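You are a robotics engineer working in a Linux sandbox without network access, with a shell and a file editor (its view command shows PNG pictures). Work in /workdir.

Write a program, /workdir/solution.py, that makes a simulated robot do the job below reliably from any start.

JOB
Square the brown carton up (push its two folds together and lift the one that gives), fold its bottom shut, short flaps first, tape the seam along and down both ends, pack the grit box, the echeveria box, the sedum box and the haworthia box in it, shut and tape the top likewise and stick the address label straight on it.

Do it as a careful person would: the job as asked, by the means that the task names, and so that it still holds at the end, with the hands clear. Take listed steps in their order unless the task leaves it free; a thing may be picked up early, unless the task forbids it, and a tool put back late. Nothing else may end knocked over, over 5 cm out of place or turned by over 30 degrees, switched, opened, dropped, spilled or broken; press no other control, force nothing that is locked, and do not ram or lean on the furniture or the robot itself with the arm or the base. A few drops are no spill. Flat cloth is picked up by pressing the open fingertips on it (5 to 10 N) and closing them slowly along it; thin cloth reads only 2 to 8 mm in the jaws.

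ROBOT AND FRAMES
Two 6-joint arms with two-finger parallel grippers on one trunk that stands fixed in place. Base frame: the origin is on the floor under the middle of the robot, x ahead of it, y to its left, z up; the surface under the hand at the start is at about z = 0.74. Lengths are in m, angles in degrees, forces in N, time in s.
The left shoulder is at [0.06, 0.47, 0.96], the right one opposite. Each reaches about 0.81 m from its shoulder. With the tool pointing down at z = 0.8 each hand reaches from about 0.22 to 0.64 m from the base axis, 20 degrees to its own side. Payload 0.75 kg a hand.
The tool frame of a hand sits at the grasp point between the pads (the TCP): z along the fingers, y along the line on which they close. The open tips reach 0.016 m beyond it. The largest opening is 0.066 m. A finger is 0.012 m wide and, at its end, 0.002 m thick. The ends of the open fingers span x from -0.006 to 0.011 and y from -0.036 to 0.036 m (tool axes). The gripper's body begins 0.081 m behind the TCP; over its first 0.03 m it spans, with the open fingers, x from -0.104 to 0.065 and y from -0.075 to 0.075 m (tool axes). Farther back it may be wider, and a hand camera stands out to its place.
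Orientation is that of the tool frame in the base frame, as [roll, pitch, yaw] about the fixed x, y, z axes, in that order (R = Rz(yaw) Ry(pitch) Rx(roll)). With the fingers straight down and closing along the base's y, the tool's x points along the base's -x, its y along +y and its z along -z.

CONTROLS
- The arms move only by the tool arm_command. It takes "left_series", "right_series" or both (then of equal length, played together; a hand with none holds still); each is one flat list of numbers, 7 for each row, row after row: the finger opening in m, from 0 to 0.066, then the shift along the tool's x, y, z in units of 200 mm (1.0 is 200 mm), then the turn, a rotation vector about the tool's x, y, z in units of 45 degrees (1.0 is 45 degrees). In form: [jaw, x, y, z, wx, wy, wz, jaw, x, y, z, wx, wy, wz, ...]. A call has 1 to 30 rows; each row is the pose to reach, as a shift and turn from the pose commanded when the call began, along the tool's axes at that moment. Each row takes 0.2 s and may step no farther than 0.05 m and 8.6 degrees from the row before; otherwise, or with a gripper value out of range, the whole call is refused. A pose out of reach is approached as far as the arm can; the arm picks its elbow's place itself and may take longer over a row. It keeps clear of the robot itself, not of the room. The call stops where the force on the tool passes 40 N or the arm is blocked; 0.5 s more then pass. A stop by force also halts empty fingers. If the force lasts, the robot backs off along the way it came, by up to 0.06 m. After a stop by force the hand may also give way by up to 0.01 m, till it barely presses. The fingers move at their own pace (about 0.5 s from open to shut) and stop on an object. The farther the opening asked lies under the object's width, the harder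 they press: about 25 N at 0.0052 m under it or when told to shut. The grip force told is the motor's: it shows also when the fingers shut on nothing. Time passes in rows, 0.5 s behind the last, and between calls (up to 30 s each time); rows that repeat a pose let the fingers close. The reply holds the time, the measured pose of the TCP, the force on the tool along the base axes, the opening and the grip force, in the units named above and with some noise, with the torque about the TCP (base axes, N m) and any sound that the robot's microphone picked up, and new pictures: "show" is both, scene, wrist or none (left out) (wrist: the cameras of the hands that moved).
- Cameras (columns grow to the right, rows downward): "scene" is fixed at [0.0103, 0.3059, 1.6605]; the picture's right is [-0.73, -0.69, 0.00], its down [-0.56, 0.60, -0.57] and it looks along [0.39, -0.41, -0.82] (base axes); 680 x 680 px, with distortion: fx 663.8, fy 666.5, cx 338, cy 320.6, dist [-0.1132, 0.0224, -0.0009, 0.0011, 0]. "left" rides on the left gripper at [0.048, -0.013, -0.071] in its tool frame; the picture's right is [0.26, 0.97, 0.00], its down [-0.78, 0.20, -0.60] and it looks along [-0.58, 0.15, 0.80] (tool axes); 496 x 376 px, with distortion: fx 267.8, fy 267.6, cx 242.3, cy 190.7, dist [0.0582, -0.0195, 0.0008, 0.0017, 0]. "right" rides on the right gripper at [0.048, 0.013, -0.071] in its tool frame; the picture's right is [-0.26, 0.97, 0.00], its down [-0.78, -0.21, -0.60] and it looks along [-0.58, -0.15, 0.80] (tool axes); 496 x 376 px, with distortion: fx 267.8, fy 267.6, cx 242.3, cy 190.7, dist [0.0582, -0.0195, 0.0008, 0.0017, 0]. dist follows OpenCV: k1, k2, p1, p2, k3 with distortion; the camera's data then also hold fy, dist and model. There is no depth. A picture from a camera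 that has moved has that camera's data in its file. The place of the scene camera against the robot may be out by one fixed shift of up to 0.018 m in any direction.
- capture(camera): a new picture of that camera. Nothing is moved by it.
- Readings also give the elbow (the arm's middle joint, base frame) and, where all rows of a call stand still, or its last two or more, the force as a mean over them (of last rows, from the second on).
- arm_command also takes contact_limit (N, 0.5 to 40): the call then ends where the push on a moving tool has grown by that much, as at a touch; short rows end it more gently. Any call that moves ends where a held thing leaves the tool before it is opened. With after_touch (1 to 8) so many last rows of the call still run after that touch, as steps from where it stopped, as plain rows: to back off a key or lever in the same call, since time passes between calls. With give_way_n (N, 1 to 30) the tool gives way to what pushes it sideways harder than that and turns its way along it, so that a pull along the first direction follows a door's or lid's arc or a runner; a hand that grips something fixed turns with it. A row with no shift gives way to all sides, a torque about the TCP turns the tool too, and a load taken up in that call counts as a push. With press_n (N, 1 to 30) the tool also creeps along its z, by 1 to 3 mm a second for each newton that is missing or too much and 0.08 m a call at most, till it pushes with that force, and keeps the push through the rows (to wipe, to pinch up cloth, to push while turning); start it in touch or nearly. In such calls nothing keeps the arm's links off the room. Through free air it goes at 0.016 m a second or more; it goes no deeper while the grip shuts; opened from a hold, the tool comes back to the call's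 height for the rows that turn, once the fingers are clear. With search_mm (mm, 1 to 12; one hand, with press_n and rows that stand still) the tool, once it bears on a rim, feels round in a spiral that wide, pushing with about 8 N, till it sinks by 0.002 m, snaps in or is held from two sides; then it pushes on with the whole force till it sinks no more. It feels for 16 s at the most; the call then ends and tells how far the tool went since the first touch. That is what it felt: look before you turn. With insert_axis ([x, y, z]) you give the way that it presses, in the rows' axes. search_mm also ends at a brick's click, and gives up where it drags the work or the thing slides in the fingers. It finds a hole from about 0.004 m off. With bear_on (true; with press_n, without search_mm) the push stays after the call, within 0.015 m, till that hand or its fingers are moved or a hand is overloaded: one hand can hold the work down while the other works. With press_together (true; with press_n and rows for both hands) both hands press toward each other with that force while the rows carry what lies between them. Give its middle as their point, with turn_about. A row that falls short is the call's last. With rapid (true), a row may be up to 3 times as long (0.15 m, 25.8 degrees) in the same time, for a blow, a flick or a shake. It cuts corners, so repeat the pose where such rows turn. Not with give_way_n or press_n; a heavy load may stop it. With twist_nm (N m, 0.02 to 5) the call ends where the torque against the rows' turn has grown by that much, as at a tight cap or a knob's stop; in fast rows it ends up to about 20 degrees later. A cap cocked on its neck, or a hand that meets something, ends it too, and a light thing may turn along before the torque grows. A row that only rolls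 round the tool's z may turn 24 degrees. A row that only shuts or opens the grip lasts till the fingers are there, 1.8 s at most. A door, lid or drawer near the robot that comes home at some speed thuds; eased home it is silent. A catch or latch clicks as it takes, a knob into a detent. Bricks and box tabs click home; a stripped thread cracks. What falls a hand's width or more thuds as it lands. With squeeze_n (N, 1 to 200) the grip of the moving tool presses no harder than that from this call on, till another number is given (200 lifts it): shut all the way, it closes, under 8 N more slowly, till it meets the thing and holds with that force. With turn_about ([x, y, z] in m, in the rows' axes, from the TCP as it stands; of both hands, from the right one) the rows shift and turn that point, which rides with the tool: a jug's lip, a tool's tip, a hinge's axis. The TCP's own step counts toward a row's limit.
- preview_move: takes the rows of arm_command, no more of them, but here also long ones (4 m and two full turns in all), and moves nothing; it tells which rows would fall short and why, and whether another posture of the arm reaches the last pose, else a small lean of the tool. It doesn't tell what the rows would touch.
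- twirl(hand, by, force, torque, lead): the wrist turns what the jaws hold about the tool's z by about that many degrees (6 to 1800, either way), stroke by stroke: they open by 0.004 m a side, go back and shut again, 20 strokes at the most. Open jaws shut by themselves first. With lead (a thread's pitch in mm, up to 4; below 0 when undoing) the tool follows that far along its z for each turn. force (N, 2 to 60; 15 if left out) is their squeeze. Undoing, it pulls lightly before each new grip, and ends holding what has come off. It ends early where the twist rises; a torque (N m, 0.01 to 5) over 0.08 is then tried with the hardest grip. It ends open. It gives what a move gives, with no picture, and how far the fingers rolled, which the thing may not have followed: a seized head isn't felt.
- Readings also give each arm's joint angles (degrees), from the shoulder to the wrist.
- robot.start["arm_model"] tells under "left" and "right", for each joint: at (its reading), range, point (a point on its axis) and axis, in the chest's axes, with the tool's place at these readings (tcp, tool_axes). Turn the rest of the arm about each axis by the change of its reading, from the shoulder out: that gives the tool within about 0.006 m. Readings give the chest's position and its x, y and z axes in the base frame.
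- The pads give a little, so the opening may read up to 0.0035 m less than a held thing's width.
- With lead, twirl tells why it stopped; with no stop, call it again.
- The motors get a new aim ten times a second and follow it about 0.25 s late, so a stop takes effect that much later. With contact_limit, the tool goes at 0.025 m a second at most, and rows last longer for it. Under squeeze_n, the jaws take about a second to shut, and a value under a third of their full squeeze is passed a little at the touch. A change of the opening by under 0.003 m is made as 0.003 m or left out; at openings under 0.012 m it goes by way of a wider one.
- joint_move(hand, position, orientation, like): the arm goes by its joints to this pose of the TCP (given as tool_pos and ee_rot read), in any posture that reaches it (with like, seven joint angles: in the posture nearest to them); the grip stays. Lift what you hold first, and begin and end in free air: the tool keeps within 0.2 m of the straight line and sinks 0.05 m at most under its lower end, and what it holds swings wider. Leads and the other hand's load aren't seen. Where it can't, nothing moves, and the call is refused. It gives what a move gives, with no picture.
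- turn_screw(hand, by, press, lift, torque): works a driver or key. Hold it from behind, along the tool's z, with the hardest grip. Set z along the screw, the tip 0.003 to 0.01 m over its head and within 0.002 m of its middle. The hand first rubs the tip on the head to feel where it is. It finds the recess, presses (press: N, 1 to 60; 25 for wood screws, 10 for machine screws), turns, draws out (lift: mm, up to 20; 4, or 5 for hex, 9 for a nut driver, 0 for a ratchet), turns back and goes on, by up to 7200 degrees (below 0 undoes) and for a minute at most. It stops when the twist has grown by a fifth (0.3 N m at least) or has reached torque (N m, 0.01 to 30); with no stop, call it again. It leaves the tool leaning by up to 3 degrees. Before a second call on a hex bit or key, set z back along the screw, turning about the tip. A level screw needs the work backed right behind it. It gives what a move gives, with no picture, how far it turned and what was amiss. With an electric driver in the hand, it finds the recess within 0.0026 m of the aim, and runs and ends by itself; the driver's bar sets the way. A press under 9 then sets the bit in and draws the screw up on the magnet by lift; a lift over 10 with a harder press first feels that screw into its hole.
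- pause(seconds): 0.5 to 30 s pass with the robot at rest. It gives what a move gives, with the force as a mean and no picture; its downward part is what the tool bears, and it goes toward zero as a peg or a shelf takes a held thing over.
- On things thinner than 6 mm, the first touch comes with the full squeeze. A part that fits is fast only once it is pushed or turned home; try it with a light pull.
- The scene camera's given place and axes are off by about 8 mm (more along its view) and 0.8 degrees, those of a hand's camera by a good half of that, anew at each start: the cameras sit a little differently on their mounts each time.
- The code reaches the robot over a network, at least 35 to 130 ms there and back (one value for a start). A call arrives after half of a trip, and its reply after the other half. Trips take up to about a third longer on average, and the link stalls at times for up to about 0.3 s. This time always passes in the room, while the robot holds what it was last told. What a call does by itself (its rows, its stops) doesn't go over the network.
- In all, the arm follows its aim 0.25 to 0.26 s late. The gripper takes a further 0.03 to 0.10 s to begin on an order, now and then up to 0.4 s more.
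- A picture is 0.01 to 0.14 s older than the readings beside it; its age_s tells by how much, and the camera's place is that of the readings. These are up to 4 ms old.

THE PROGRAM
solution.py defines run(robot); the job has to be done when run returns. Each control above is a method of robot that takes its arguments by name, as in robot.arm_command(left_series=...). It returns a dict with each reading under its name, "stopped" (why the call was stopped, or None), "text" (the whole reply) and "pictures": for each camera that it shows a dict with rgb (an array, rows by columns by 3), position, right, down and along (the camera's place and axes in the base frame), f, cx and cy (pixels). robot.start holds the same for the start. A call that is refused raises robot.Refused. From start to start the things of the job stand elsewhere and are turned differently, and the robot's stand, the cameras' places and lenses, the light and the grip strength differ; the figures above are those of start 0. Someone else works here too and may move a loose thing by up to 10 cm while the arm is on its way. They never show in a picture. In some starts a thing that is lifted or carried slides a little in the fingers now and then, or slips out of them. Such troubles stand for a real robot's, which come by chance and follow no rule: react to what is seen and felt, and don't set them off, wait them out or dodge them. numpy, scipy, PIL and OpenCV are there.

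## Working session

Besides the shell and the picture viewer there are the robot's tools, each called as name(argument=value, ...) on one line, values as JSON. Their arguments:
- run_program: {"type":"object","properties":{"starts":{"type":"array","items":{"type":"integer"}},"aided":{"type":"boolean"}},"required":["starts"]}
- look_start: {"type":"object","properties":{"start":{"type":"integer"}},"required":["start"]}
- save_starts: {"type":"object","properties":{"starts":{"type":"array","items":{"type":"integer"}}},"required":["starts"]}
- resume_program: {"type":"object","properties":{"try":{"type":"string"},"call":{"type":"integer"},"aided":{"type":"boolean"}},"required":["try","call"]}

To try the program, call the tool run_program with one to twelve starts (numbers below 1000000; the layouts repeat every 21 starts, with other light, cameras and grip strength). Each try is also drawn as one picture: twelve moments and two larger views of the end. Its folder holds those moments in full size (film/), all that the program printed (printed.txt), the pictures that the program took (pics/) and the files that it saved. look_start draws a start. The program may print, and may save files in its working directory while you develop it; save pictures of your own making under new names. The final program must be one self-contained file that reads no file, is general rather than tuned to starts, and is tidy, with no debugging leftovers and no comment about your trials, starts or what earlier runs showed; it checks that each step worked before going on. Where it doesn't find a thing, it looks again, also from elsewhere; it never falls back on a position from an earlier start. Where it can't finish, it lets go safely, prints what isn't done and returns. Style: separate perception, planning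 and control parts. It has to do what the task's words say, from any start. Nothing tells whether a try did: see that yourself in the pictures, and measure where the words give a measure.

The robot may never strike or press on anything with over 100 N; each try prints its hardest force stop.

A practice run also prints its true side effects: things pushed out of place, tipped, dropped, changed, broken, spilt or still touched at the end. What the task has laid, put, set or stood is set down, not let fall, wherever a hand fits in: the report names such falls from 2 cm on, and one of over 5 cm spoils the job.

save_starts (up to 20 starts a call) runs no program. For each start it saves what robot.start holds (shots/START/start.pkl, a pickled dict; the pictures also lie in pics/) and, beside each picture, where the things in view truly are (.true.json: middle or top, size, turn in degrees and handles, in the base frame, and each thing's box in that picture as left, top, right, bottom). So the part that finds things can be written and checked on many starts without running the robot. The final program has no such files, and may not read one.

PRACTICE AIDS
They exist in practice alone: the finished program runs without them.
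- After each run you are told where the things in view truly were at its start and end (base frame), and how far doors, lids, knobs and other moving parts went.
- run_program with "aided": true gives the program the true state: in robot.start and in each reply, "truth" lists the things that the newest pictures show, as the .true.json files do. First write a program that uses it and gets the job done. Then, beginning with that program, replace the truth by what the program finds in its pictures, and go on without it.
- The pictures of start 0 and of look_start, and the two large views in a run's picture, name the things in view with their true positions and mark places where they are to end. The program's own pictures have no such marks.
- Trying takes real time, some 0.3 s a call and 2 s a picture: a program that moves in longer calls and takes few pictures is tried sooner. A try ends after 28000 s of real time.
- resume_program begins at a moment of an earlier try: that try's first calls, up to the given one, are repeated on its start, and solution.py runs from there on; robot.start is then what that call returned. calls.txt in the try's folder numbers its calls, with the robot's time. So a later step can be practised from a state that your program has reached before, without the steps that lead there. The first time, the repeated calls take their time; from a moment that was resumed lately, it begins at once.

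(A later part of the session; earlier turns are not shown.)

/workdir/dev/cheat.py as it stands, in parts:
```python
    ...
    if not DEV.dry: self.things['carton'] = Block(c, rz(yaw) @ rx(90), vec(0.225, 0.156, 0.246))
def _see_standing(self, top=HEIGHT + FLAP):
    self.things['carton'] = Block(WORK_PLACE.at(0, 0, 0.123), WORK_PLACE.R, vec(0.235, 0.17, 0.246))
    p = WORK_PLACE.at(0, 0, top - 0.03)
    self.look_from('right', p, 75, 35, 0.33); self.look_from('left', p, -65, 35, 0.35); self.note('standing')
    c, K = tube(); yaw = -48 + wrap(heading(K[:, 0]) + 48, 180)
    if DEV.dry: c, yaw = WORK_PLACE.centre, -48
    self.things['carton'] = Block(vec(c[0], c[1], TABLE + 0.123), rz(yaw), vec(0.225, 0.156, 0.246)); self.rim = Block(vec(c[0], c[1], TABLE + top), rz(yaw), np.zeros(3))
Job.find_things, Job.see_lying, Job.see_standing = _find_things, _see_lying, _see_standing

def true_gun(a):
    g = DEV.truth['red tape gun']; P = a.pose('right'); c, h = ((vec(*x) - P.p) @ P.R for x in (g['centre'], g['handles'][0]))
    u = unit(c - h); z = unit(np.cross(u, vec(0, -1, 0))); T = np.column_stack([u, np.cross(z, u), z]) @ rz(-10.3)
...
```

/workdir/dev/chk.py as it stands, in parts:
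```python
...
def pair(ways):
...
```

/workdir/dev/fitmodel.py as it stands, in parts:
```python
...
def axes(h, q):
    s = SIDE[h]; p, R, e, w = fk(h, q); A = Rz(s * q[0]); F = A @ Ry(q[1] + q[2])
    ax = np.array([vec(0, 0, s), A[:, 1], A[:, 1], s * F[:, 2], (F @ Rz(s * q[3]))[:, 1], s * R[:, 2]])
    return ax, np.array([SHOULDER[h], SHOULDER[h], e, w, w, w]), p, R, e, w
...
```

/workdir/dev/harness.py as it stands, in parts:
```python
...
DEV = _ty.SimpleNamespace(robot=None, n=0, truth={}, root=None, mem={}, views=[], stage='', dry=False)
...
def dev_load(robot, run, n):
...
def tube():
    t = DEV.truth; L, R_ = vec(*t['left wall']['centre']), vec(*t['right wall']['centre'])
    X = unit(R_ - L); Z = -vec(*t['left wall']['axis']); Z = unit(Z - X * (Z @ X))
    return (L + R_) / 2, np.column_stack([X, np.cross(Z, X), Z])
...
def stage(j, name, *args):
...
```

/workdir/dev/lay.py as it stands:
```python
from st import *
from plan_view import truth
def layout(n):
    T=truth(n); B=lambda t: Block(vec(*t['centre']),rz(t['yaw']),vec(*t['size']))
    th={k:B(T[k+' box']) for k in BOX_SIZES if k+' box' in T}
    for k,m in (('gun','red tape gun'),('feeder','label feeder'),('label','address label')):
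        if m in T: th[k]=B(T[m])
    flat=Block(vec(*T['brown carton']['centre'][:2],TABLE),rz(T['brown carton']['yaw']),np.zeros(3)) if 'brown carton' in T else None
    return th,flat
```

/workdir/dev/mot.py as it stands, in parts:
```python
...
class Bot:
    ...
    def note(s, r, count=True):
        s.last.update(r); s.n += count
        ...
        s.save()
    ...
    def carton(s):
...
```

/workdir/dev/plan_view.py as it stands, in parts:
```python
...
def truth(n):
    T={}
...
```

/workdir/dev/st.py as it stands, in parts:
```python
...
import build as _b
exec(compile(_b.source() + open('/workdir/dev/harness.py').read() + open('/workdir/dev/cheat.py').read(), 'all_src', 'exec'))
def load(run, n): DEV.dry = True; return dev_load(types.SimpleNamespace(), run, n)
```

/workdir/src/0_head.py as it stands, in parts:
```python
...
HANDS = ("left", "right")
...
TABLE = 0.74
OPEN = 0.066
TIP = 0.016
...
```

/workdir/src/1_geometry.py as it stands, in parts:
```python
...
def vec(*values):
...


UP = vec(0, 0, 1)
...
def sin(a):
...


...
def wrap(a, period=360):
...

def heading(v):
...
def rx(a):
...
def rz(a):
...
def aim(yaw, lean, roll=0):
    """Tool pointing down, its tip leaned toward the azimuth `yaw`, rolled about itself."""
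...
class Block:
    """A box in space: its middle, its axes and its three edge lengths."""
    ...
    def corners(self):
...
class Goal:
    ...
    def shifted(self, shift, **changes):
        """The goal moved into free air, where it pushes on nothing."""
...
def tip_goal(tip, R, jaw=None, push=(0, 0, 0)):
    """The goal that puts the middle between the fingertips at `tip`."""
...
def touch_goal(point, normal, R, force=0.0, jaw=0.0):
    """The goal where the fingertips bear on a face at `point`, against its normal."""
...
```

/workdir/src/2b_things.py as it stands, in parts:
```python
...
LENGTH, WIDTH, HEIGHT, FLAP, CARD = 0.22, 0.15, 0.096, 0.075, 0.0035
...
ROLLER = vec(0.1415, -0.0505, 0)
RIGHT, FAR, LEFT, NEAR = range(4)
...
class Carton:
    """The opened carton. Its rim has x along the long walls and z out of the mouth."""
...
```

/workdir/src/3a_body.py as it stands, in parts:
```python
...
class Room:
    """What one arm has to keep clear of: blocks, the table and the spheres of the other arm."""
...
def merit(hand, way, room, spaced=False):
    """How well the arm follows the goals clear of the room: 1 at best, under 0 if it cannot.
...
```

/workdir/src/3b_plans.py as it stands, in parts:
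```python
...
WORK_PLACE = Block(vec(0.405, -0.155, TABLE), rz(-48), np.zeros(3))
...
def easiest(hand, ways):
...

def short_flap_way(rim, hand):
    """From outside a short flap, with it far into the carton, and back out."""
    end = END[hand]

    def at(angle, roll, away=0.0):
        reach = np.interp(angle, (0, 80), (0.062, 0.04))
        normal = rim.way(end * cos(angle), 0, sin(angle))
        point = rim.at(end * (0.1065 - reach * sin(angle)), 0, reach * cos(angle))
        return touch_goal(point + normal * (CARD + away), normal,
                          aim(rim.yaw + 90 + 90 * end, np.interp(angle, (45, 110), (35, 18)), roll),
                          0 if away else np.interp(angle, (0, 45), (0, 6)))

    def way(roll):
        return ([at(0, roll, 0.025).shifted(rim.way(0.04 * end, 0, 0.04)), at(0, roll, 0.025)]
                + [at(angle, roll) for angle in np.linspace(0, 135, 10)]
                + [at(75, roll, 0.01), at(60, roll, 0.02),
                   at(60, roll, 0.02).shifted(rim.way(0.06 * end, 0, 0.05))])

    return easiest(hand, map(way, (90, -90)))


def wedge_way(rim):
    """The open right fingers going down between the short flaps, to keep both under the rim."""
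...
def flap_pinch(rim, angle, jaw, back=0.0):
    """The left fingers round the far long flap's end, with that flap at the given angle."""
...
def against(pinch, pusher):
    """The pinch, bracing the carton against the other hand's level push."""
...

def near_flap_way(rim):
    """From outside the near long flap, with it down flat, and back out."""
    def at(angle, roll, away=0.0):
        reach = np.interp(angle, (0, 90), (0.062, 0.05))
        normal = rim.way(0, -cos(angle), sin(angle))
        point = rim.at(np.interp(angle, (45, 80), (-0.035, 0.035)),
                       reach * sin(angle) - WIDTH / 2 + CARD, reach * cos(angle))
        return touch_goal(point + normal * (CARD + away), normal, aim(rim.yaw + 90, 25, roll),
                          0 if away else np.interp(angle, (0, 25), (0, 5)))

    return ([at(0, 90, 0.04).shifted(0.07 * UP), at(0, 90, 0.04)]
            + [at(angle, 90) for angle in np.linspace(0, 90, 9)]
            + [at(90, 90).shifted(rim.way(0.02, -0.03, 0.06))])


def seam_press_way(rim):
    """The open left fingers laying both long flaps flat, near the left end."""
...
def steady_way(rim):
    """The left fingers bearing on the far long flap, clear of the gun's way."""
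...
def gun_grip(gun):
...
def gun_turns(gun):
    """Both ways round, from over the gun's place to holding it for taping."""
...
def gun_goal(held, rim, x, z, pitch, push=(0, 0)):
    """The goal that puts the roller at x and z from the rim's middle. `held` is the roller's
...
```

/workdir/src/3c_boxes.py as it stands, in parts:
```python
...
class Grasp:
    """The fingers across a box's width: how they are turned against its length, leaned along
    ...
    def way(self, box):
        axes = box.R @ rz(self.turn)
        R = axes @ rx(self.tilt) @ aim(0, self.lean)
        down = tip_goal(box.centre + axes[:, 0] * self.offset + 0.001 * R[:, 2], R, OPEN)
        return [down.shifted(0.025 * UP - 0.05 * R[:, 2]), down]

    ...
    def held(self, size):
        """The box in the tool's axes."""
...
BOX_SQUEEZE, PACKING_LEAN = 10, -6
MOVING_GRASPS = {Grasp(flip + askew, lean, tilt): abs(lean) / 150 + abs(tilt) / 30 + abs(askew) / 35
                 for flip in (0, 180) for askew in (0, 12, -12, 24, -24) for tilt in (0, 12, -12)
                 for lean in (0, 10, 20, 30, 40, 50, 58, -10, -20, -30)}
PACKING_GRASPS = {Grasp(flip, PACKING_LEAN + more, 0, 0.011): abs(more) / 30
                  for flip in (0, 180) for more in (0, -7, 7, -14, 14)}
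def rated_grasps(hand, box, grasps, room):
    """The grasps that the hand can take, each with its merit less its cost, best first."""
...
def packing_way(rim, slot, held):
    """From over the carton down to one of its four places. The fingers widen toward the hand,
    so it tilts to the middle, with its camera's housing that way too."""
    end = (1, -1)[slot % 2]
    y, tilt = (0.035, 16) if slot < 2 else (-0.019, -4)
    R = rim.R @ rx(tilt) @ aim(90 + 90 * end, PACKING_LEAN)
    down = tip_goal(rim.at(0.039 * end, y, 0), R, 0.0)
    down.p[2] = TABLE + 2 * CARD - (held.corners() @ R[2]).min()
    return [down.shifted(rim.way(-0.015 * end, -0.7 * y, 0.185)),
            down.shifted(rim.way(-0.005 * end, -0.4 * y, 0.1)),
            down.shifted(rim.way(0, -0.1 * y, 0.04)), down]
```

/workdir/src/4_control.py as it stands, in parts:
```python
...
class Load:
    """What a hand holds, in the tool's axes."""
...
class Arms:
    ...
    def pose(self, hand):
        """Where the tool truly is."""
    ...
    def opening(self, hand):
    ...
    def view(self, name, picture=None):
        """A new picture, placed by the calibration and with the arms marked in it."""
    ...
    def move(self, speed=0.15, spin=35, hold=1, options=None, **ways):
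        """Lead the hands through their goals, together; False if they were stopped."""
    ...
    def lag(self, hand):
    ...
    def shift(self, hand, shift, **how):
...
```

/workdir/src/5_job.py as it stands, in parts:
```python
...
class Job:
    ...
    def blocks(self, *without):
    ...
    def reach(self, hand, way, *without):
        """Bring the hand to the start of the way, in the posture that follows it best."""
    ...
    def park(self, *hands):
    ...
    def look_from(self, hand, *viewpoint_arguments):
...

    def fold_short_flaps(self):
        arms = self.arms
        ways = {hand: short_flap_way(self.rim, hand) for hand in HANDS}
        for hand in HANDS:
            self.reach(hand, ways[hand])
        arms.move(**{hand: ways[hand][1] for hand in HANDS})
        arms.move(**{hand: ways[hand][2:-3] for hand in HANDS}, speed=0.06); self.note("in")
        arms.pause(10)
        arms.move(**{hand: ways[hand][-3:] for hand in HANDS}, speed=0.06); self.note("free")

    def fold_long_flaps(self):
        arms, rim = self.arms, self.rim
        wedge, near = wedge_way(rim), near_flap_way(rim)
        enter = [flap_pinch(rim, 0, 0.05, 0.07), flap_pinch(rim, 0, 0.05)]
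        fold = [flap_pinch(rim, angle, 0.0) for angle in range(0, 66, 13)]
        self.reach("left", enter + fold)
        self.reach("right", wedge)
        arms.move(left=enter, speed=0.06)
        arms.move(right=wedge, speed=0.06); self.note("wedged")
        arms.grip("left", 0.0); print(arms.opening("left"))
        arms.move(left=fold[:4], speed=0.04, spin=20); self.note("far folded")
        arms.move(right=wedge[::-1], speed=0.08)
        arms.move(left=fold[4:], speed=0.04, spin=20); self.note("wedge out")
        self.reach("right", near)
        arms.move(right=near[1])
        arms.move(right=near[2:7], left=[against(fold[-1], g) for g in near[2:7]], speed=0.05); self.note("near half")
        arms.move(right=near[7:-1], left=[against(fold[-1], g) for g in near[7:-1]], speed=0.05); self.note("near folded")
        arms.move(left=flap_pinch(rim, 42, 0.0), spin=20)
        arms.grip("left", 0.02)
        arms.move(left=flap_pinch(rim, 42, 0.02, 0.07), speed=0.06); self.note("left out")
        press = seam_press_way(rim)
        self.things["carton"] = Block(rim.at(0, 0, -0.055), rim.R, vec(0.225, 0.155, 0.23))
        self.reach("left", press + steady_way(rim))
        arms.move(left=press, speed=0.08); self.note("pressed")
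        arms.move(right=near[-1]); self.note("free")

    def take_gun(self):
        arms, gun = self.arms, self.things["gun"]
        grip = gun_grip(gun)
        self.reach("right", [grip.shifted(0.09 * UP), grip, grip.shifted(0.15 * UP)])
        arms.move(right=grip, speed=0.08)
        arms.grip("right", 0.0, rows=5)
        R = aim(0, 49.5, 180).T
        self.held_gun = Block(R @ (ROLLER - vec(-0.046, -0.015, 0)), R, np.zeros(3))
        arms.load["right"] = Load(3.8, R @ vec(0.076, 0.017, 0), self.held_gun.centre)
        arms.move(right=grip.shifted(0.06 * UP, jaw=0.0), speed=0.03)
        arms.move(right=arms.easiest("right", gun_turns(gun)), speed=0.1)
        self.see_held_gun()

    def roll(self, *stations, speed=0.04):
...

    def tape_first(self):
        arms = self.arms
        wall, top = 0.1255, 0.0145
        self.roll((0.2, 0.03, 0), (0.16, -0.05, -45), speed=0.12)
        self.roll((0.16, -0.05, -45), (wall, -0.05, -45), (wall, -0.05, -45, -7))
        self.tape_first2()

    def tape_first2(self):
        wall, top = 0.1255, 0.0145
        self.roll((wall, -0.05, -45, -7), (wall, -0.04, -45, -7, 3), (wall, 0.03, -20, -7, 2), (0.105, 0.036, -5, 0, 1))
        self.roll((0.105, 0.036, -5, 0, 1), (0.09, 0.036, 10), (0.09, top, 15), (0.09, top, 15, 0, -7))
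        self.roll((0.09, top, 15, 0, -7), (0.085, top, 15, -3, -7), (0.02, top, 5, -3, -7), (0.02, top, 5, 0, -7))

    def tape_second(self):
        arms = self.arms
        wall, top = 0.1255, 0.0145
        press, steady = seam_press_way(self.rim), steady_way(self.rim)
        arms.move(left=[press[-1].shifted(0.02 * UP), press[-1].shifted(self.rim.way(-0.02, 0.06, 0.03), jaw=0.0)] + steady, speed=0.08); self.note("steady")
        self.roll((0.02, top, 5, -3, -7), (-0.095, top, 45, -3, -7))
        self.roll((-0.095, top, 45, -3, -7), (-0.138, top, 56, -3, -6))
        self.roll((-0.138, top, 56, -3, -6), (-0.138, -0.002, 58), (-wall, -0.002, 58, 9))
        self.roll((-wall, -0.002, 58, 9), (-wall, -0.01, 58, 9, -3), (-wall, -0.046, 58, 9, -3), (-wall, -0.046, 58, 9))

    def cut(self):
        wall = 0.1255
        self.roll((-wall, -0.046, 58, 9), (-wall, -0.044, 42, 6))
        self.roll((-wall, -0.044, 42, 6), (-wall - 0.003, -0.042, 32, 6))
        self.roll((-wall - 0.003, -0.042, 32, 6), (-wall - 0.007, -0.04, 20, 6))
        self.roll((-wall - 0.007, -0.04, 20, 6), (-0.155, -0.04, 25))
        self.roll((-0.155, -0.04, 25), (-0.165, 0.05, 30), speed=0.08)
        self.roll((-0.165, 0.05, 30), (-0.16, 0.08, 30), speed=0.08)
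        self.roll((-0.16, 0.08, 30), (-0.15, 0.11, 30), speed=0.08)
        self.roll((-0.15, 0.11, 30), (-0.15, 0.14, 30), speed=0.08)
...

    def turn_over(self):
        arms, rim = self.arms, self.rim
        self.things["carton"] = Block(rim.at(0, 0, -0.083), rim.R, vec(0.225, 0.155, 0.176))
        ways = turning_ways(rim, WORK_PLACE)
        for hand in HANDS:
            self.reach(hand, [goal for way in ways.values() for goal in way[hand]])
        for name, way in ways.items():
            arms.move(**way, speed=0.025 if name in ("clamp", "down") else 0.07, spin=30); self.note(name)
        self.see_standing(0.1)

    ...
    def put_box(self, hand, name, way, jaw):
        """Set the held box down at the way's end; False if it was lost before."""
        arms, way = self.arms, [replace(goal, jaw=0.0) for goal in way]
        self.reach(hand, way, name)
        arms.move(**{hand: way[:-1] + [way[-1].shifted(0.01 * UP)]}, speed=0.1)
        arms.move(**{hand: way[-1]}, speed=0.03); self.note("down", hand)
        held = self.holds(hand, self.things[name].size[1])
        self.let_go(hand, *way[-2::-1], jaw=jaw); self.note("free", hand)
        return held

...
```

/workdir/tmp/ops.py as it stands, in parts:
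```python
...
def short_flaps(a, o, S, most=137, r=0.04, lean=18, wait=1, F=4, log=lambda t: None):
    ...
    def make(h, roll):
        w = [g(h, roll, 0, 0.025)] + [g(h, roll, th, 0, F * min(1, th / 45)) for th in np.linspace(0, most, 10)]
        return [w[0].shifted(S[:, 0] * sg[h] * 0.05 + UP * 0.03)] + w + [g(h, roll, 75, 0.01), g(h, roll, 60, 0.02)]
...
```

View /workdir/tmp/m.png

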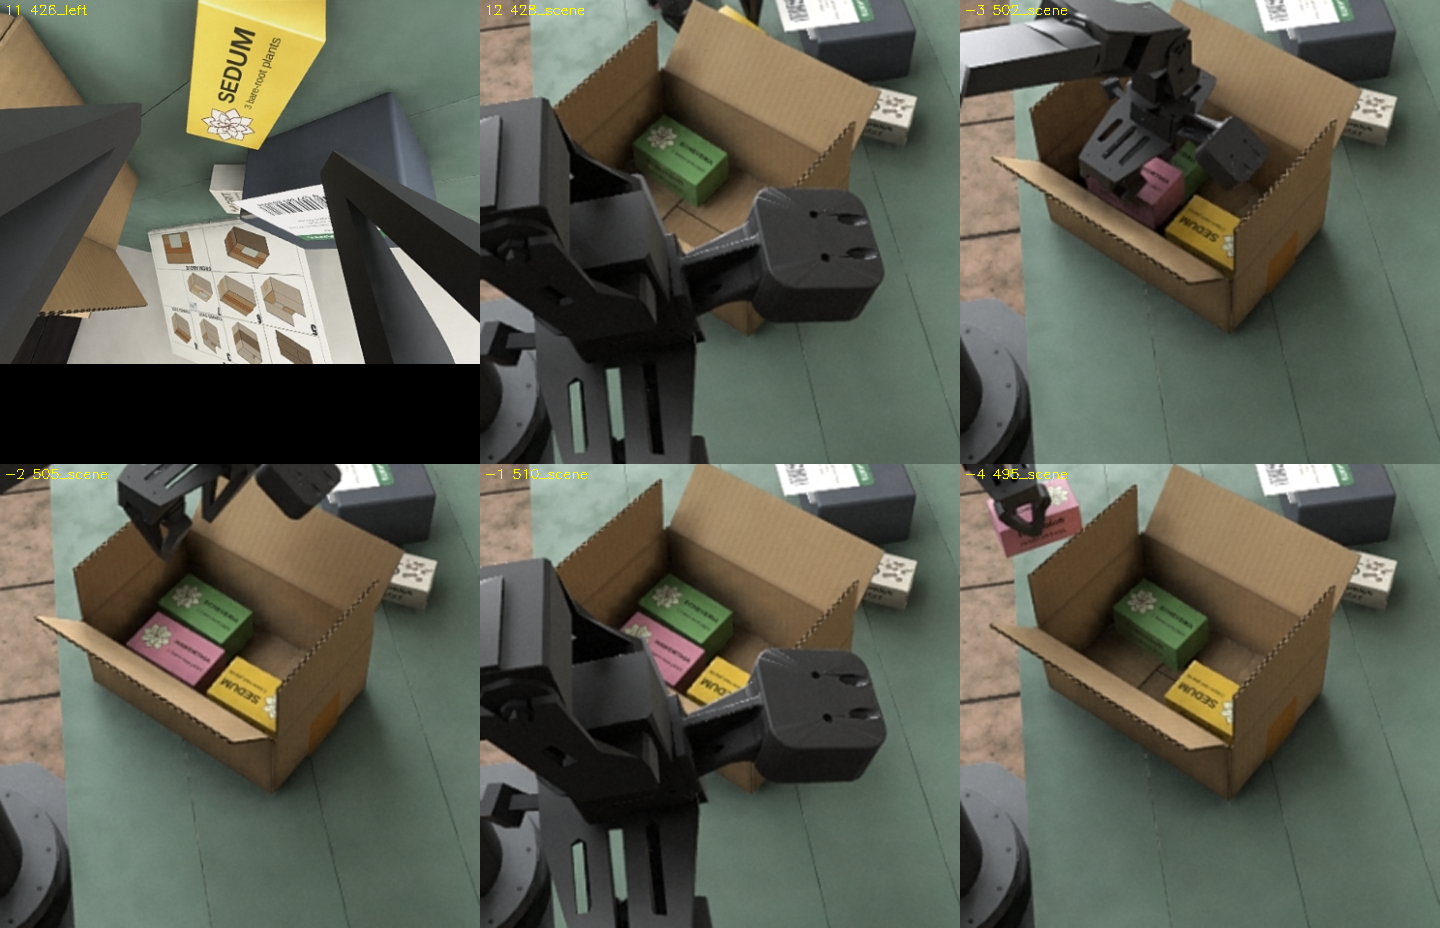

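```bash
cd /workdir; python3 - <<'E'
p='src/3c_boxes.py'; s=open(p).read()
a=s.index('    y, tilt = (0.035'); 
s=s[:a]+'''    tilt, ys = (16, (0.012, 0.026, 0.036, 0.037)) if slot < 2 else (-4, (-0.02, -0.03, -0.03, -0.022))
    R = rim.R @ rx(tilt) @ aim(90 + 90 * end, PACKING_LEAN)
    floor = TABLE + CARD - (held.corners() @ R[2]).min() + R[2, 2] * TIP - rim.centre[2]
    return [tip_goal(rim.at(x * end, y, floor + rise), R, 0.0)
            for x, y, rise in zip((0.024, 0.034, 0.039, 0.039), ys, (0.188, 0.1, 0.03, 0))]
'''
s=s.replace("""        down = tip_goal(box.centre + axes[:, 0] * self.offset + 0.001 * R[:, 2], R, OPEN)""","""        down = tip_goal(box.centre + axes @ vec(self.offset, 0, 0.015 * sin(abs(self.tilt)) - 0.001),
                        R, OPEN)""")
a=s.index('MOVING_GRASPS ='); b=s.index('PACKING_GRASPS =')
s=s[:a]+'''MOVING_GRASPS = {Grasp(flip + askew, lean, tilt, -shift * np.sign(lean)):
                 abs(lean) / 150 + abs(tilt) / 30 + abs(askew) / 35 + 12 * shift
                 for flip in (0, 180) for askew in (0, 12, -12, 24, -24) for tilt in (0, 12, -12)
                 for lean in (0, 10, 20, 30, 40, 50, 58, -10, -20, -30) for shift in (0.018, 0)}
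'''+s[b:]
open(p,'w').write(s)

p='src/3b_plans.py'; s=open(p).read()
s=s.replace('''def short_flap_way(rim, hand):''','''def short_flap_way(rim, hand, most):''').replace("np.linspace(0, 135, 10)]","np.linspace(0, most, 10)]")
s=s.replace("def near_flap_way(rim):","def near_flap_way(rim, start):")
s=s.replace("""        reach = np.interp(angle, (0, 90), (0.062, 0.05))""","""        reach = np.interp(angle, (-40, 0, 90), (0.055, 0.062, 0.05))""")
s=s.replace("""0 if away else np.interp(angle, (0, 25), (0, 5)))

    return ([at(0, 90, 0.04).shifted(0.07 * UP), at(0, 90, 0.04)]
            + [at(angle, 90) for angle in np.linspace(0, 90, 9)]""","""0 if away else np.interp(angle - start, (0, 25), (0, 5)))

    outside = at(start, 90).shifted(rim.way(0, -0.04, 0))
    return ([outside.shifted(0.07 * UP), outside]
            + [at(angle, 90) for angle in np.linspace(start, 90, 2 + int((90 - start) / 12))]""")
open(p,'w').write(s)

p='src/5_job.py'; s=open(p).read()
s=s.replace("    def fold_short_flaps(self):","    def fold_short_flaps(self, most):").replace("short_flap_way(self.rim, hand)","short_flap_way(self.rim, hand, most)")
s=s.replace("""speed=0.06); self.note("free")

    def fold_long_flaps""","""speed=0.06); self.note("free")
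        self.carton.flaps[[RIGHT, LEFT]] = 75

    def fold_long_flaps""")
a=s.index("    def fold_long_flaps"); b=s.index("    def take_gun")
s=s[:a]+'''    def fold_long_flaps(self):
        arms, rim, flaps = self.arms, self.rim, self.carton.flaps
        wedge, near = wedge_way(rim), near_flap_way(rim, flaps[NEAR])
        enter = [flap_pinch(rim, flaps[FAR], 0.05, back) for back in (0.07, 0)]
        fold = [flap_pinch(rim, angle, 0.0) for angle in np.linspace(flaps[FAR], 39, 5)]
        further = [flap_pinch(rim, angle, 0.0) for angle in (52, 65)]
        self.reach("left", enter + fold + further)
        self.reach("right", wedge)
        arms.move(left=enter, speed=0.06)
        arms.move(right=wedge, speed=0.06); self.note("wedged")
        arms.grip("left", 0.0); print(arms.opening("left"))
        arms.move(left=fold, speed=0.04, spin=20); self.note("far folded")
        arms.move(right=wedge[::-1], speed=0.08)
        arms.move(left=further, speed=0.04, spin=20); self.note("wedge out")
        flaps[FAR] = 65
        self.reach("right", near)
        arms.move(right=near[1])
        arms.move(right=near[2:-5], left=[against(further[-1], g) for g in near[2:-5]], speed=0.05); self.note("near half")
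        arms.move(right=near[-5:-1], left=[against(further[-1], g) for g in near[-5:-1]], speed=0.05); self.note("near folded")
        arms.move(left=flap_pinch(rim, 42, 0.0), spin=20)
        arms.grip("left", 0.02)
        arms.move(left=flap_pinch(rim, 42, 0.02, 0.07), speed=0.06); self.note("left out")
        flaps[[FAR, NEAR]] = 40, 90
        press = seam_press_way(rim)
        self.reach("left", press + steady_way(rim))
        arms.move(left=press, speed=0.08); self.note("pressed")
        arms.move(right=near[-1]); self.note("free")
        flaps[:] = 90

'''+s[b:]
a=s.index("    def tape_first(self)"); b=s.index("    def turn_over")
s=s[:a]+'''    def tape_first(self):
        wall, top = 0.1255, 0.0145
        self.roll((0.2, 0.03, 0), (0.16, -0.05, -45), speed=0.12)
        self.roll((0.16, -0.05, -45), (wall, -0.05, -45), (wall, -0.05, -45, -7))
        self.roll((wall, -0.05, -45, -7), (wall, -0.04, -45, -7, 3), (wall, 0.03, -20, -7, 2), (0.105, 0.036, -5, 0, 1))
        self.roll((0.105, 0.036, -5, 0, 1), (0.09, 0.036, 10), (0.09, top, 15), (0.09, top, 15, 0, -7))
        self.roll((0.09, top, 15, 0, -7), (0.085, top, 15, -3, -7), (0.02, top, 5, -3, -7), (0.02, top, 5, 0, -7))

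    def tape_second(self):
        arms = self.arms
        wall, top = 0.1255, 0.0145
        press, steady = seam_press_way(self.rim), steady_way(self.rim)
        arms.move(left=[press[-1].shifted(0.02 * UP), press[-1].shifted(self.rim.way(-0.02, 0.06, 0.03), jaw=0.0)] + steady, speed=0.08); self.note("steady")
        self.roll((0.02, top, 5, -3, -7), (-0.095, top, 45, -3, -7))
        self.roll((-0.095, top, 45, -3, -7), (-0.138, top, 56, -3, -6))
        self.roll((-0.138, top, 56, -3, -6), (-0.138, -0.002, 58), (-wall, -0.002, 58, 9))
        self.roll((-wall, -0.002, 58, 9), (-wall, -0.01, 58, 9, -3), (-wall, -0.046, 58, 9, -3), (-wall, -0.046, 58, 9))
        self.roll((-wall, -0.046, 58, 9), (-wall, -0.044, 42, 6), (-wall - 0.003, -0.042, 32, 6))
        self.roll((-wall - 0.003, -0.042, 32, 6), (-0.155, -0.04, 30), (-0.165, 0.05, 30), (-0.15, 0.11, 30), speed=0.08)

    def put_gun_back(self):
        arms, gun = self.arms, self.things["gun"]
        self.roll((-0.15, 0.11, 30), (-0.05, 0.09, 10), (0.2, 0.06, 0), speed=0.12)
        arms.move(left=steady_way(self.rim)[::-1], speed=0.08)
        grip = replace(gun_grip(gun), jaw=0.0)
        arms.move(right=arms.easiest("right", [way[::-1] + [grip.shifted(0.02 * UP)] for way in gun_turns(gun)]), speed=0.12)
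        arms.move(right=grip, speed=0.02); self.note("gun down")
        arms.load["right"] = Load()
        arms.grip("right", 0.045)
        arms.shift("right", 0.09 * UP, speed=0.08); self.note("gun free")

'''+s[b:]
s=s.replace("""        self.things["carton"] = Block(rim.at(0, 0, -0.083), rim.R, vec(0.225, 0.155, 0.176))
""","")
s=s.replace("""        arms.move(**{hand: way[:-1] + [way[-1].shifted(0.01 * UP)]}, speed=0.1)
        arms.move(**{hand: way[-1]}, speed=0.03); self.note("down", hand)
""","""        arms.move(**{hand: way[:-1]}, speed=0.1)
        arms.move(**{hand: way[-1].shifted(-0.002 * UP)}, speed=0.05); self.note("down", hand)
""")
open(p,'w').write(s)
p='dev/cheat.py'; s=open(p).read()
a=s.index("def _see_standing"); b=s.index("Job.find_things")
s=s[:a]+'''def _see_standing(self, top=HEIGHT + FLAP):
    self.things.pop('carton', None); self.carton = Carton(Block(WORK_PLACE.at(0, 0, top), WORK_PLACE.R, np.zeros(3)), depth=top)
    p = WORK_PLACE.at(0, 0, top - 0.03)
    self.look_from('right', p, 75, 35, 0.33); self.look_from('left', p, -65, 35, 0.35); self.note('standing')
    self.true_rim(top)
def _true_rim(self, top):
    c, K = tube(); yaw = -48 + wrap(heading(K[:, 0]) + 48, 180)
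    if DEV.dry: c, yaw = WORK_PLACE.centre, -48
    self.carton.rim = Block(vec(c[0], c[1], TABLE + top), rz(yaw), np.zeros(3))
Job.true_rim = _true_rim
'''+s[b:]
open(p,'w').write(s)
E
cat > tmp/c.py <<'E'
from chk import *
from lay import layout
th,flat=layout(13); print(rated_grasps('right',th['grit'],MOVING_GRASPS,Room([b for k,b in th.items() if k!='grit']))[:2])
j=load('049',464); H=j.held_gun
for top in (.171,.1):
  rim=Block(WORK_PLACE.at(0,0,top),WORK_PLACE.R,0); a0=(0,0) if top>.15 else (-25,-40)
  print('short',pair({h:short_flap_way(rim,h,126) for h in HANDS}))
  print('wedge',pair({'right':wedge_way(rim)}),'pinch',pair({'left':[flap_pinch(rim,a0[0],.05,.07)]+[flap_pinch(rim,a,0.) for a in np.linspace(a0[0],65,8)]}),'near',pair({'right':near_flap_way(rim,a0[1])}))
  print('press',pair({'left':seam_press_way(rim)+steady_way(rim)}))
  w=.1255
  for st in ((0.2,0.03,0),(.16,-.05,-45),(w,-.05,-45),(w,.03,-20),(.09,.0145,15),(-.095,.0145,45),(-.138,.0145,56),(-w,-.046,58),(-w,-.044,42),(-.155,-.04,30),(-.15,.11,30)):
    g=gun_goal(H,rim,*st); G=Block(g.p+g.R@H.centre,g.R@H.R,0); roll=G.at(*(vec(.037,.0075,0)-ROLLER)); hd=G.at(*(vec(-.1535,-.017,0)-ROLLER))
    print('  ',st,pair({'right':[g,g]}),'roll',((roll-rim.centre)@rim.R*1000).round(),'above table %.0f'%((roll[2]-TABLE-.055)*1000),'handle',((hd-rim.centre)@rim.R*1000).round())
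E
./py tmp/c.py; ls runs/04[6-9]*/pics/*left.png runs/036*/pics/*.png | head -0
python3 - <<'E'
import cv2,glob
ims=[]
for n in (0,3,8):
    im=cv2.imread(glob.glob('/workdir/shots/%d/pics/*scene.png'%n)[0]); ims.append(cv2.resize(im[150:480,440:680],None,fx=2,fy=2,interpolation=cv2.INTER_CUBIC))
im=cv2.imread('/workdir/runs/049_start13/pics/426_left.png')[210:376,140:360]; im=cv2.rotate(cv2.resize(im,None,fx=3.9,fy=3.9,interpolation=cv2.INTER_CUBIC),cv2.ROTATE_180)
import numpy as np
cv2.imwrite('/workdir/tmp/m.png',np.hstack([ims[0][:640],im[:640]]))
E
```

```text
[(-1.3602587574662701, Grasp(turn=204, lean=40, tilt=12, offset=np.float64(-0.018))), (-1.4164983748893734, Grasp(turn=204, lean=50, tilt=12, offset=np.int64(0)))]
short {'left': 'ease 3 room 108', 'right': 'ease 2 room 120', 'apart': 60}
wedge {'right': 'ease 11 room 140'} pinch {'left': 'ease 21 room 74'} near {'right': 'ease 31 room 145'}
press {'left': 'ease 17 room 123'}
   (0.2, 0.03, 0) {'right': 'ease 54 room 144'} roll [258.  -0. 135.] above table 251 handle [234.   0. 325.]
   (0.16, -0.05, -45) {'right': 'ease 23 room 124'} roll [275.  -0. -17.] above table 99 handle [392.  -0. 135.]
   (0.1255, -0.05, -45) {'right': 'ease 29 room 128'} roll [240.  -0. -17.] above table 99 handle [358.   0. 135.]
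   (0.1255, 0.03, -20) {'right': 'ease 50 room 142'} roll [216.  -0. 108.] above table 224 handle [258.  -0. 296.]
   (0.09, 0.0145, 15) {'right': 'ease 40 room 148'} roll [119.  -0. 130.] above table 246 handle [ 46.   0. 308.]
   (-0.095, 0.0145, 45) {'right': 'ease 42 room 140'} roll [-128.    0.  129.] above table 245 handle [-280.    0.  247.]
   (-0.138, 0.0145, 56) {'right': 'ease 30 room 130'} roll [-192.    0.  121.] above table 237 handle [-364.    0.  207.]
   (-0.1255, -0.046, 58) {'right': 'ease 28 room 126'} roll [-183.    0.   59.] above table 175 handle [-358.    0.  139.]
   (-0.1255, -0.044, 42) {'right': 'ease 42 room 138'} roll [-152.    0.   72.] above table 188 handle [-298.    0.  198.]
   (-0.155, -0.04, 30) {'right': 'ease 48 room 141'} roll [-157.   -0.   79.] above table 195 handle [-273.   -0.  232.]
   (-0.15, 0.11, 30) {'right': 'ease 28 room 139'} roll [-152.   -0.  229.] above table 345 handle [-268.   -0.  382.]
short {'left': 'ease 7 room 79', 'right': 'ease 15 room 79', 'apart': 55}
wedge {'right': 'ease 11 room 82'} pinch {'left': 'ease 19 room 13'} near {'right': 'ease 18 room 91'}
press {'left': 'ease 8 room 97'}
   (0.2, 0.03, 0) {'right': 'ease 45 room 144'} roll [258.  -0. 135.] above table 180 handle [234.   0. 325.]
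   (0.16, -0.05, -45) {'right': 'ease 18 room 119'} roll [275.  -0. -17.] above table 28 handle [392.  -0. 135.]
   (0.1255, -0.05, -45) {'right': 'ease 23 room 123'} roll [240.  -0. -17.] above table 28 handle [358.   0. 135.]
   (0.1255, 0.03, -20) {'right': 'ease 50 room 142'} roll [216.  -0. 108.] above table 153 handle [258.  -0. 296.]
   (0.09, 0.0145, 15) {'right': 'ease 27 room 148'} roll [119.  -0. 130.] above table 175 handle [ 46.   0. 308.]
   (-0.095, 0.0145, 45) {'right': 'ease 43 room 138'} roll [-128.    0.  129.] above table 174 handle [-280.    0.  247.]
   (-0.138, 0.0145, 56) {'right': 'ease 27 room 123'} roll [-192.    0.  121.] above table 166 handle [-364.    0.  207.]
   (-0.1255, -0.046, 58) {'right': 'ease 23 room 55'} roll [-183.    0.   59.] above table 104 handle [-358.    0.  139.]
   (-0.1255, -0.044, 42) {'right': 'ease 37 room 113'} roll [-152.    0.   72.] above table 117 handle [-298.    0.  198.]
   (-0.155, -0.04, 30) {'right': 'ease 44 room 139'} roll [-157.   -0.   79.] above table 124 handle [-273.   -0.  232.]
   (-0.15, 0.11, 30) {'right': 'ease 42 room 141'} roll [-152.   -0.  229.] above table 274 handle [-268.   -0.  382.]
```

View /workdir/tmp/m.png

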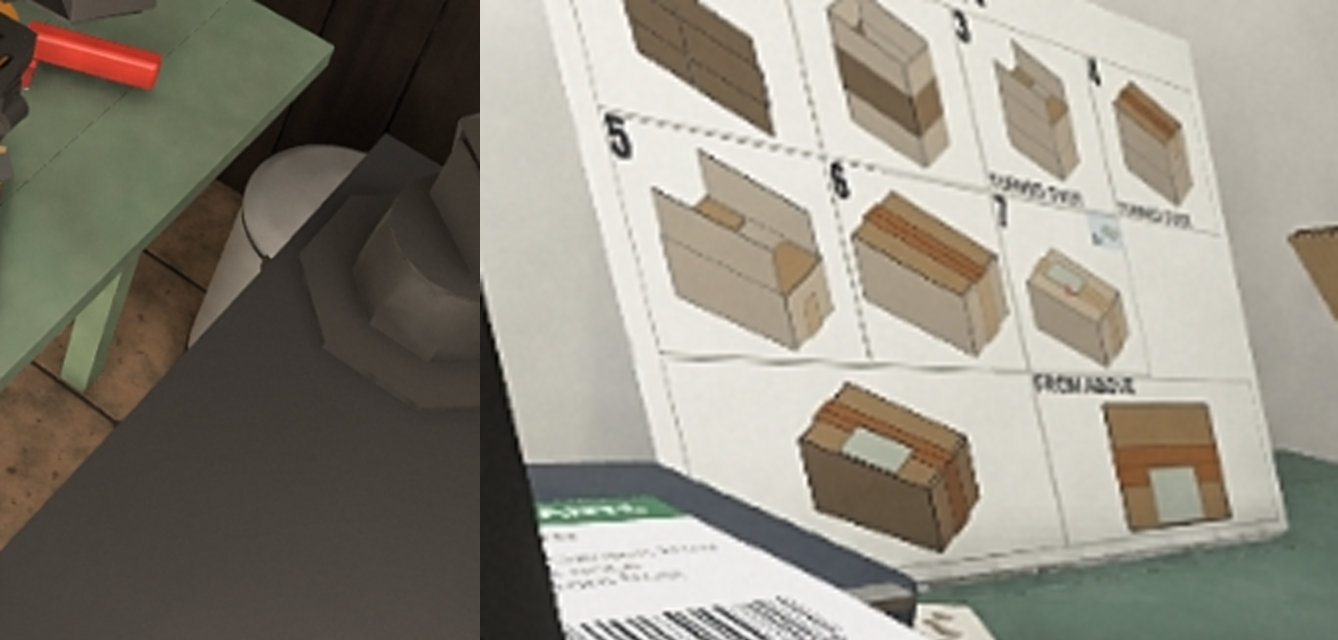

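```bash
cd /workdir; cat >> src/3b_plans.py <<'E'


LABEL_SIDE, LABEL_BITE = 0.035, 0.013


def label_ways(label, rim, roll):
    """The left hand's ways to pinch the label's free end, peel it off, and lay it on a flap."""
    R = aim(label.yaw + 90, 76, roll)

    def at_feeder(back, rise, jaw):
        return tip_goal(label.at(0, LABEL_BITE - 0.05 - back, rise), R, jaw)

    def at_carton(back, rise, dip, jaw=0.0):
        return tip_goal(rim.at(LABEL_BITE - 0.05 - back, LABEL_SIDE, CARD + rise),
                        aim(rim.yaw, 90 - dip, roll), jaw)

    return {"enter": [at_feeder(0.05, 0.03, 0.035), at_feeder(0.03, 0.002, 0.035),
                      at_feeder(0, 0.001, 0.035)],
            "peel": [at_feeder(0.004, 0.015, 0.0), at_feeder(0.025, 0.045, 0.0),
                     at_feeder(0.07, 0.11, 0.0)],
            "bring": [at_carton(0, 0.085, 8)],
            "lay": [at_carton(-0.002, 0.035, 8), at_carton(0, 0.007, 22)],
            "leave": [at_carton(0, 0.008, 24, 0.008), at_carton(0.03, 0.012, 24, 0.008),
                      at_carton(0.07, 0.06, 24, 0.008)]}


def label_press(rim, x, jaw, force=5.0, rise=0.0):
    """The right fingertips on the label."""
    return touch_goal(rim.at(x, LABEL_SIDE, CARD + rise), UP, aim(rim.yaw + 180, 25),
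                      0 if rise else force, jaw)
E
cat >> src/5_job.py <<'E'

    def stick_label(self):
        arms, rim = self.arms, self.rim
        room = Room(self.blocks("label", "carton"))
        ways = max((label_ways(self.things["label"], rim, roll) for roll in (-90, 90)),
                   key=lambda ways: merit("left", sum(ways.values(), []), room))
        self.reach("left", sum(ways.values(), []), "label")
        self.look_from("right", self.things["label"].centre, 70, 35, 0.3); self.arms.view("left")
        arms.move(left=ways["enter"], speed=0.06); self.peek()
        print(arms.grip("left", 0.0, rows=5)); self.peek()
        for g in ways["peel"]:
            arms.move(left=g, speed=0.04); self.peek()
        self.look_from("right", rim.at(0, LABEL_SIDE, 0.02), 60, 25, 0.3)
        arms.move(left=ways["bring"], speed=0.08); self.peek()
        for g in ways["lay"]:
            arms.move(left=g, speed=0.03); self.peek()
        self.reach("right", [label_press(rim, 0.03, 0.03, rise=0.06), label_press(rim, -0.045, 0.03)])
        arms.move(right=[label_press(rim, 0.03, 0.03, rise=0.01), label_press(rim, 0.03, 0.03)], speed=0.05); self.peek()
        for g in ways["leave"]:
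            arms.move(left=g, speed=0.03); self.peek()
        arms.move(right=label_press(rim, -0.043, 0.03), speed=0.04); self.peek()
        arms.move(right=label_press(rim, -0.043, 0.03, rise=0.06), speed=0.06); self.peek()
E
cat >> dev/cheat.py <<'E'
def _peek(self):
    a = self.arms; a.view('right'); a.view('scene')
    if DEV.dry: return
    t = DEV.truth['address label']; P = a.pose('left')
    print(DEV.n, 'label rim', ((vec(*t['centre']) - self.rim.centre) @ self.rim.R * 1000).round(), 'tool', ((vec(*t['centre']) - P.tip) @ P.R * 1000).round(), 'yaw', round(t['yaw'] - self.rim.yaw), 'tilt', t['tilt'], t['n'] == DEV.n, 'w %.4f' % a.opening('left'), 'eL', (a.lag('left') * 1000).round(), 'eR', (a.lag('right') * 1000).round())
Job.peek = _peek
E
cat > tmp/e.py <<'E'
def trial(robot):
    j = dev_load(robot, '049', 464); j.carton.rim = Block(vec(.415, -.140, .84), rz(-46), np.zeros(3))
    stage(j, 'fold_short_flaps', 126)
    stage(j, 'fold_long_flaps'); j.true_rim(.1)
    stage(j, 'take_gun'); stage(j, 'tape_first'); stage(j, 'tape_second'); stage(j, 'put_gun_back')
    j.park(); j.note('parked'); j.true_rim(.1)
    stage(j, 'stick_label')
    j.park(); j.note('parked')
E
./go 30 | grep -v "^ *held"
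```

```text
== fold_short_flaps at call 464, t=654
== fold_long_flaps at call 479, t=654
0.0
== take_gun at call 516, t=654
== tape_first at call 526, t=654
== tape_second at call 537, t=654
== put_gun_back at call 552, t=654
== stick_label at call 570, t=654
0.0
end at call 638 real 1 s
dry run ok, calls up to 638
```

resume_program(try="049_start13", call=464, aided=true)

```text
start 13: the program ran to its end; ended at 907 s after 174 calls; force stops 0; side effects: none; picture: runs/050_start13/film.png
truly, at the start (base frame, m): brown carton middle [0.43, -0.155, 0.742], turned -90.0 degrees; grit box middle [0.615, -0.047, 0.756], turned 151.0 degrees; brown carton inside top [0.388, -0.155, 0.818], turned -90.0 degrees; echeveria box middle [0.28, 0.183, 0.76], turned 100.0 degrees; sedum box middle [0.469, 0.041, 0.76], turned 115.0 degrees; haworthia box middle [0.427, 0.211, 0.76], turned -160.0 degrees; address label middle [0.578, 0.07, 0.815], turned -90.0 degrees; brown carton left bottom flap middle [0.348, -0.12, 0.748], turned to 0.0 degrees (shut 90.0, open 0.0); brown carton front bottom flap middle [0.344, -0.155, 0.742], turned to 0.0 degrees (shut 90.0, open 0.0); brown carton left wall middle [0.43, -0.12, 0.748], turned to 2.0 degrees (shut 90.0, open 0.0); brown carton left top flap middle [0.512, -0.12, 0.748], turned to 0.0 degrees (shut 90.0, open 0.0); brown carton back bottom flap middle [0.344, -0.305, 0.751], turned to 0.0 degrees (shut 90.0, open 0.0); brown carton front top flap middle [0.516, -0.155, 0.742], turned to 0.0 degrees (shut 90.0, open 0.0); brown carton back wall middle [0.43, -0.305, 0.751], turned to 178.0 degrees (shut 90.0, open 0.0); brown carton right bottom flap middle [0.347, -0.34, 0.744], turned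 to -0.0 degrees (shut 90.0, open 0.0); brown carton right wall middle [0.43, -0.34, 0.744], turned to 2.0 degrees (shut 90.0, open 0.0)
truly, at the end (base frame, m): brown carton middle [0.426, -0.054, 0.79], turned -43.0 degrees; grit box middle [0.615, -0.047, 0.756], turned 151.0 degrees; address label middle [0.392, -0.081, 0.84], turned -133.0 degrees; red tape gun middle [0.48, -0.555, 0.769], turned 9.0 degrees; brown carton right top flap middle [0.426, -0.158, 0.834], turned to 89.9 degrees (shut 90.0, open 0.0); brown carton back top flap middle [0.343, -0.134, 0.838], turned to 90.2 degrees (shut 90.0, open 0.0); brown carton right wall middle [0.453, -0.185, 0.79], turned to 92.0 degrees (shut 90.0, open 0.0); brown carton back wall middle [0.317, -0.162, 0.79], turned to 88.0 degrees (shut 90.0, open 0.0)
truly, parts that move: brown carton left bottom flap turns from 90 (shut) to 0 (open) degrees: 0 at the start, 0 to 89.9 on the way, 89.9 at the end; brown carton front bottom flap turns from 90 (shut) to 0 (open) degrees: 0 at the start, 0 to 90.2 on the way, 90 at the end; brown carton left wall turns from 90 (shut) to 0 (open) degrees: 2 at the start, 2 to 92.3 on the way, 92 at the end; brown carton left top flap turns from 90 (shut) to 0 (open) degrees: 0 at the start, 0 to 121.7 on the way, 89.9 at the end; brown carton back bottom flap turns from 90 (shut) to 0 (open) degrees: 0 at the start, 0 to 90.2 on the way, 90 at the end; brown carton front top flap turns from 90 (shut) to 0 (open) degrees: 0 at the start, -45.8 to 90.2 on the way, 90.2 at the end; brown carton back wall turns from 90 (shut) to 0 (open) degrees: 178 at the start, 87.7 to 178 on the way, 88 at the end; brown carton right bottom flap turns from 90 (shut) to 0 (open) degrees: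 -0 at the start, -0 to 89.9 on the way, 89.7 at the end
 30 fk [-150    0  107] true [-162    1   97] k 25 F [-1  0 -7] w 0.0230 carton [  6  -2 -50] 2 btf=90 ftf=90 ltf=90 lw=92 rtf=90
== put_gun_back at call 552, t=814
554 aim [200.  60.] 0 fk [201  -1  61] true [191   7  56] k -4 F [-5 -5 -6] w 0.0223 carton [  6  -2 -50] 2 btf=90 ftf=90 ltf=90? lw=92? rtf=90
559 gun down L e[2 0 1] F[ 1 -1 -2] R e[ 3 -2  3] F[-2  2  1] [ 0.411 -0.151  0.79 ] yaw -47 Z[-0.  0.  1.] btf=90 ftf=90 ltf=90 lw=92 rtf=90
562 gun free L e[2 0 3] F[ 1 -2 -2] R e[-2 -1 -2] F[ 0 -1 -3] [ 0.411 -0.151  0.79 ] yaw -47 Z[-0.  0.  1.] btf=90 ftf=90 ltf=90 lw=92 rtf=90
570 parked L e[-1  1  0] F[4 0 2] R e[ 0  0 -1] F[ 1 -1 -2] [ 0.411 -0.151  0.79 ] yaw -47 Z[-0.  0.  1.] btf=90 ftf=90? ltf=90? lw=92? rtf=90
== stick_label at call 570, t=846
583 label rim [-49. 273. -25.] tool [-1. -5. 36.] yaw -43 tilt 0 True w 0.0349 eL [-1.  1. -3.] eR [ 3. -4. -3.]
0.0
586 label rim [-49. 273. -21.] tool [-1. -6. 34.] yaw -43 tilt 0 True w 0.0000 eL [-2.  1. -5.] eR [ 2. -4. -3.]
589 label rim [-53. 270. -18.] tool [-1. -3. 35.] yaw -43 tilt 8 True w 0.0000 eL [-1. -1.  3.] eR [ 2. -3. -3.]
592 label rim [-70. 251.  -1.] tool [-0. 10. 35.] yaw -43 tilt 25 True w 0.0000 eL [-0. -1.  3.] eR [ 2. -4. -3.]
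595 label rim [-99. 217.  66.] tool [ 0.  9. 35.] yaw -43 tilt 25 True w 0.0000 eL [0. 1. 1.] eR [ 2. -4. -3.]
602 label rim [-3. 33. 76.] tool [ 0. 10. 35.] yaw -91 tilt 19 True w 0.0000 eL [ 1.  1. -2.] eR [ 0. -1. -1.]
605 label rim [-3. 34. 26.] tool [ 1. 10. 35.] yaw -91 tilt 20 True w 0.0000 eL [ 0. -0. -2.] eR [ 1. -0. -0.]
608 label rim [-3. 34.  6.] tool [ 2. -9. 34.] yaw -90 tilt 0 True w 0.0000 eL [-0. -1.  1.] eR [ 1. -0. -0.]
615 label rim [-2. 35.  7.] tool [ 1. -9. 34.] yaw -90 tilt 3 True w 0.0000 eL [-0. -0. -0.] eR [-0.  1.  0.]
618 label rim [-3. 35.  3.] tool [  1. -10.  33.] yaw -90 tilt 3 True w 0.0083 eL [ 1. -1.  4.] eR [0. 1. 0.]
621 label rim [-3. 35.  1.] tool [  1. -14.  64.] yaw -90 tilt 3 True w 0.0083 eL [-0. -1.  2.] eR [0. 1. 0.]
624 label rim [-3. 35.  1.] tool [ -0.  14. 119.] yaw -90 tilt 3 True w 0.0083 eL [0. 0. 1.] eR [0. 1. 0.]
627 label rim [-64.  34.   0.] tool [ 1. 40. 65.] yaw -86 tilt 1 True w 0.0083 eL [ 0. -0.  1.] eR [-8.  8.  1.]
630 label rim [-64.  34.   0.] tool [ 1. 39. 65.] yaw -86 tilt 0 True w 0.0083 eL [ 1. -0.  2.] eR [1. 2. 3.]
638 parked L e[ 0 -1  1] F[ 1 -1 -2] R e[1 1 1] F[ 4 -1  2] [ 0.372 -0.108  0.79 ] yaw -43 Z[-0.  0.  1.] btf=90 ftf=90? ltf=90? lw=92? rtf=90
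end at call 638 real 282 s
```

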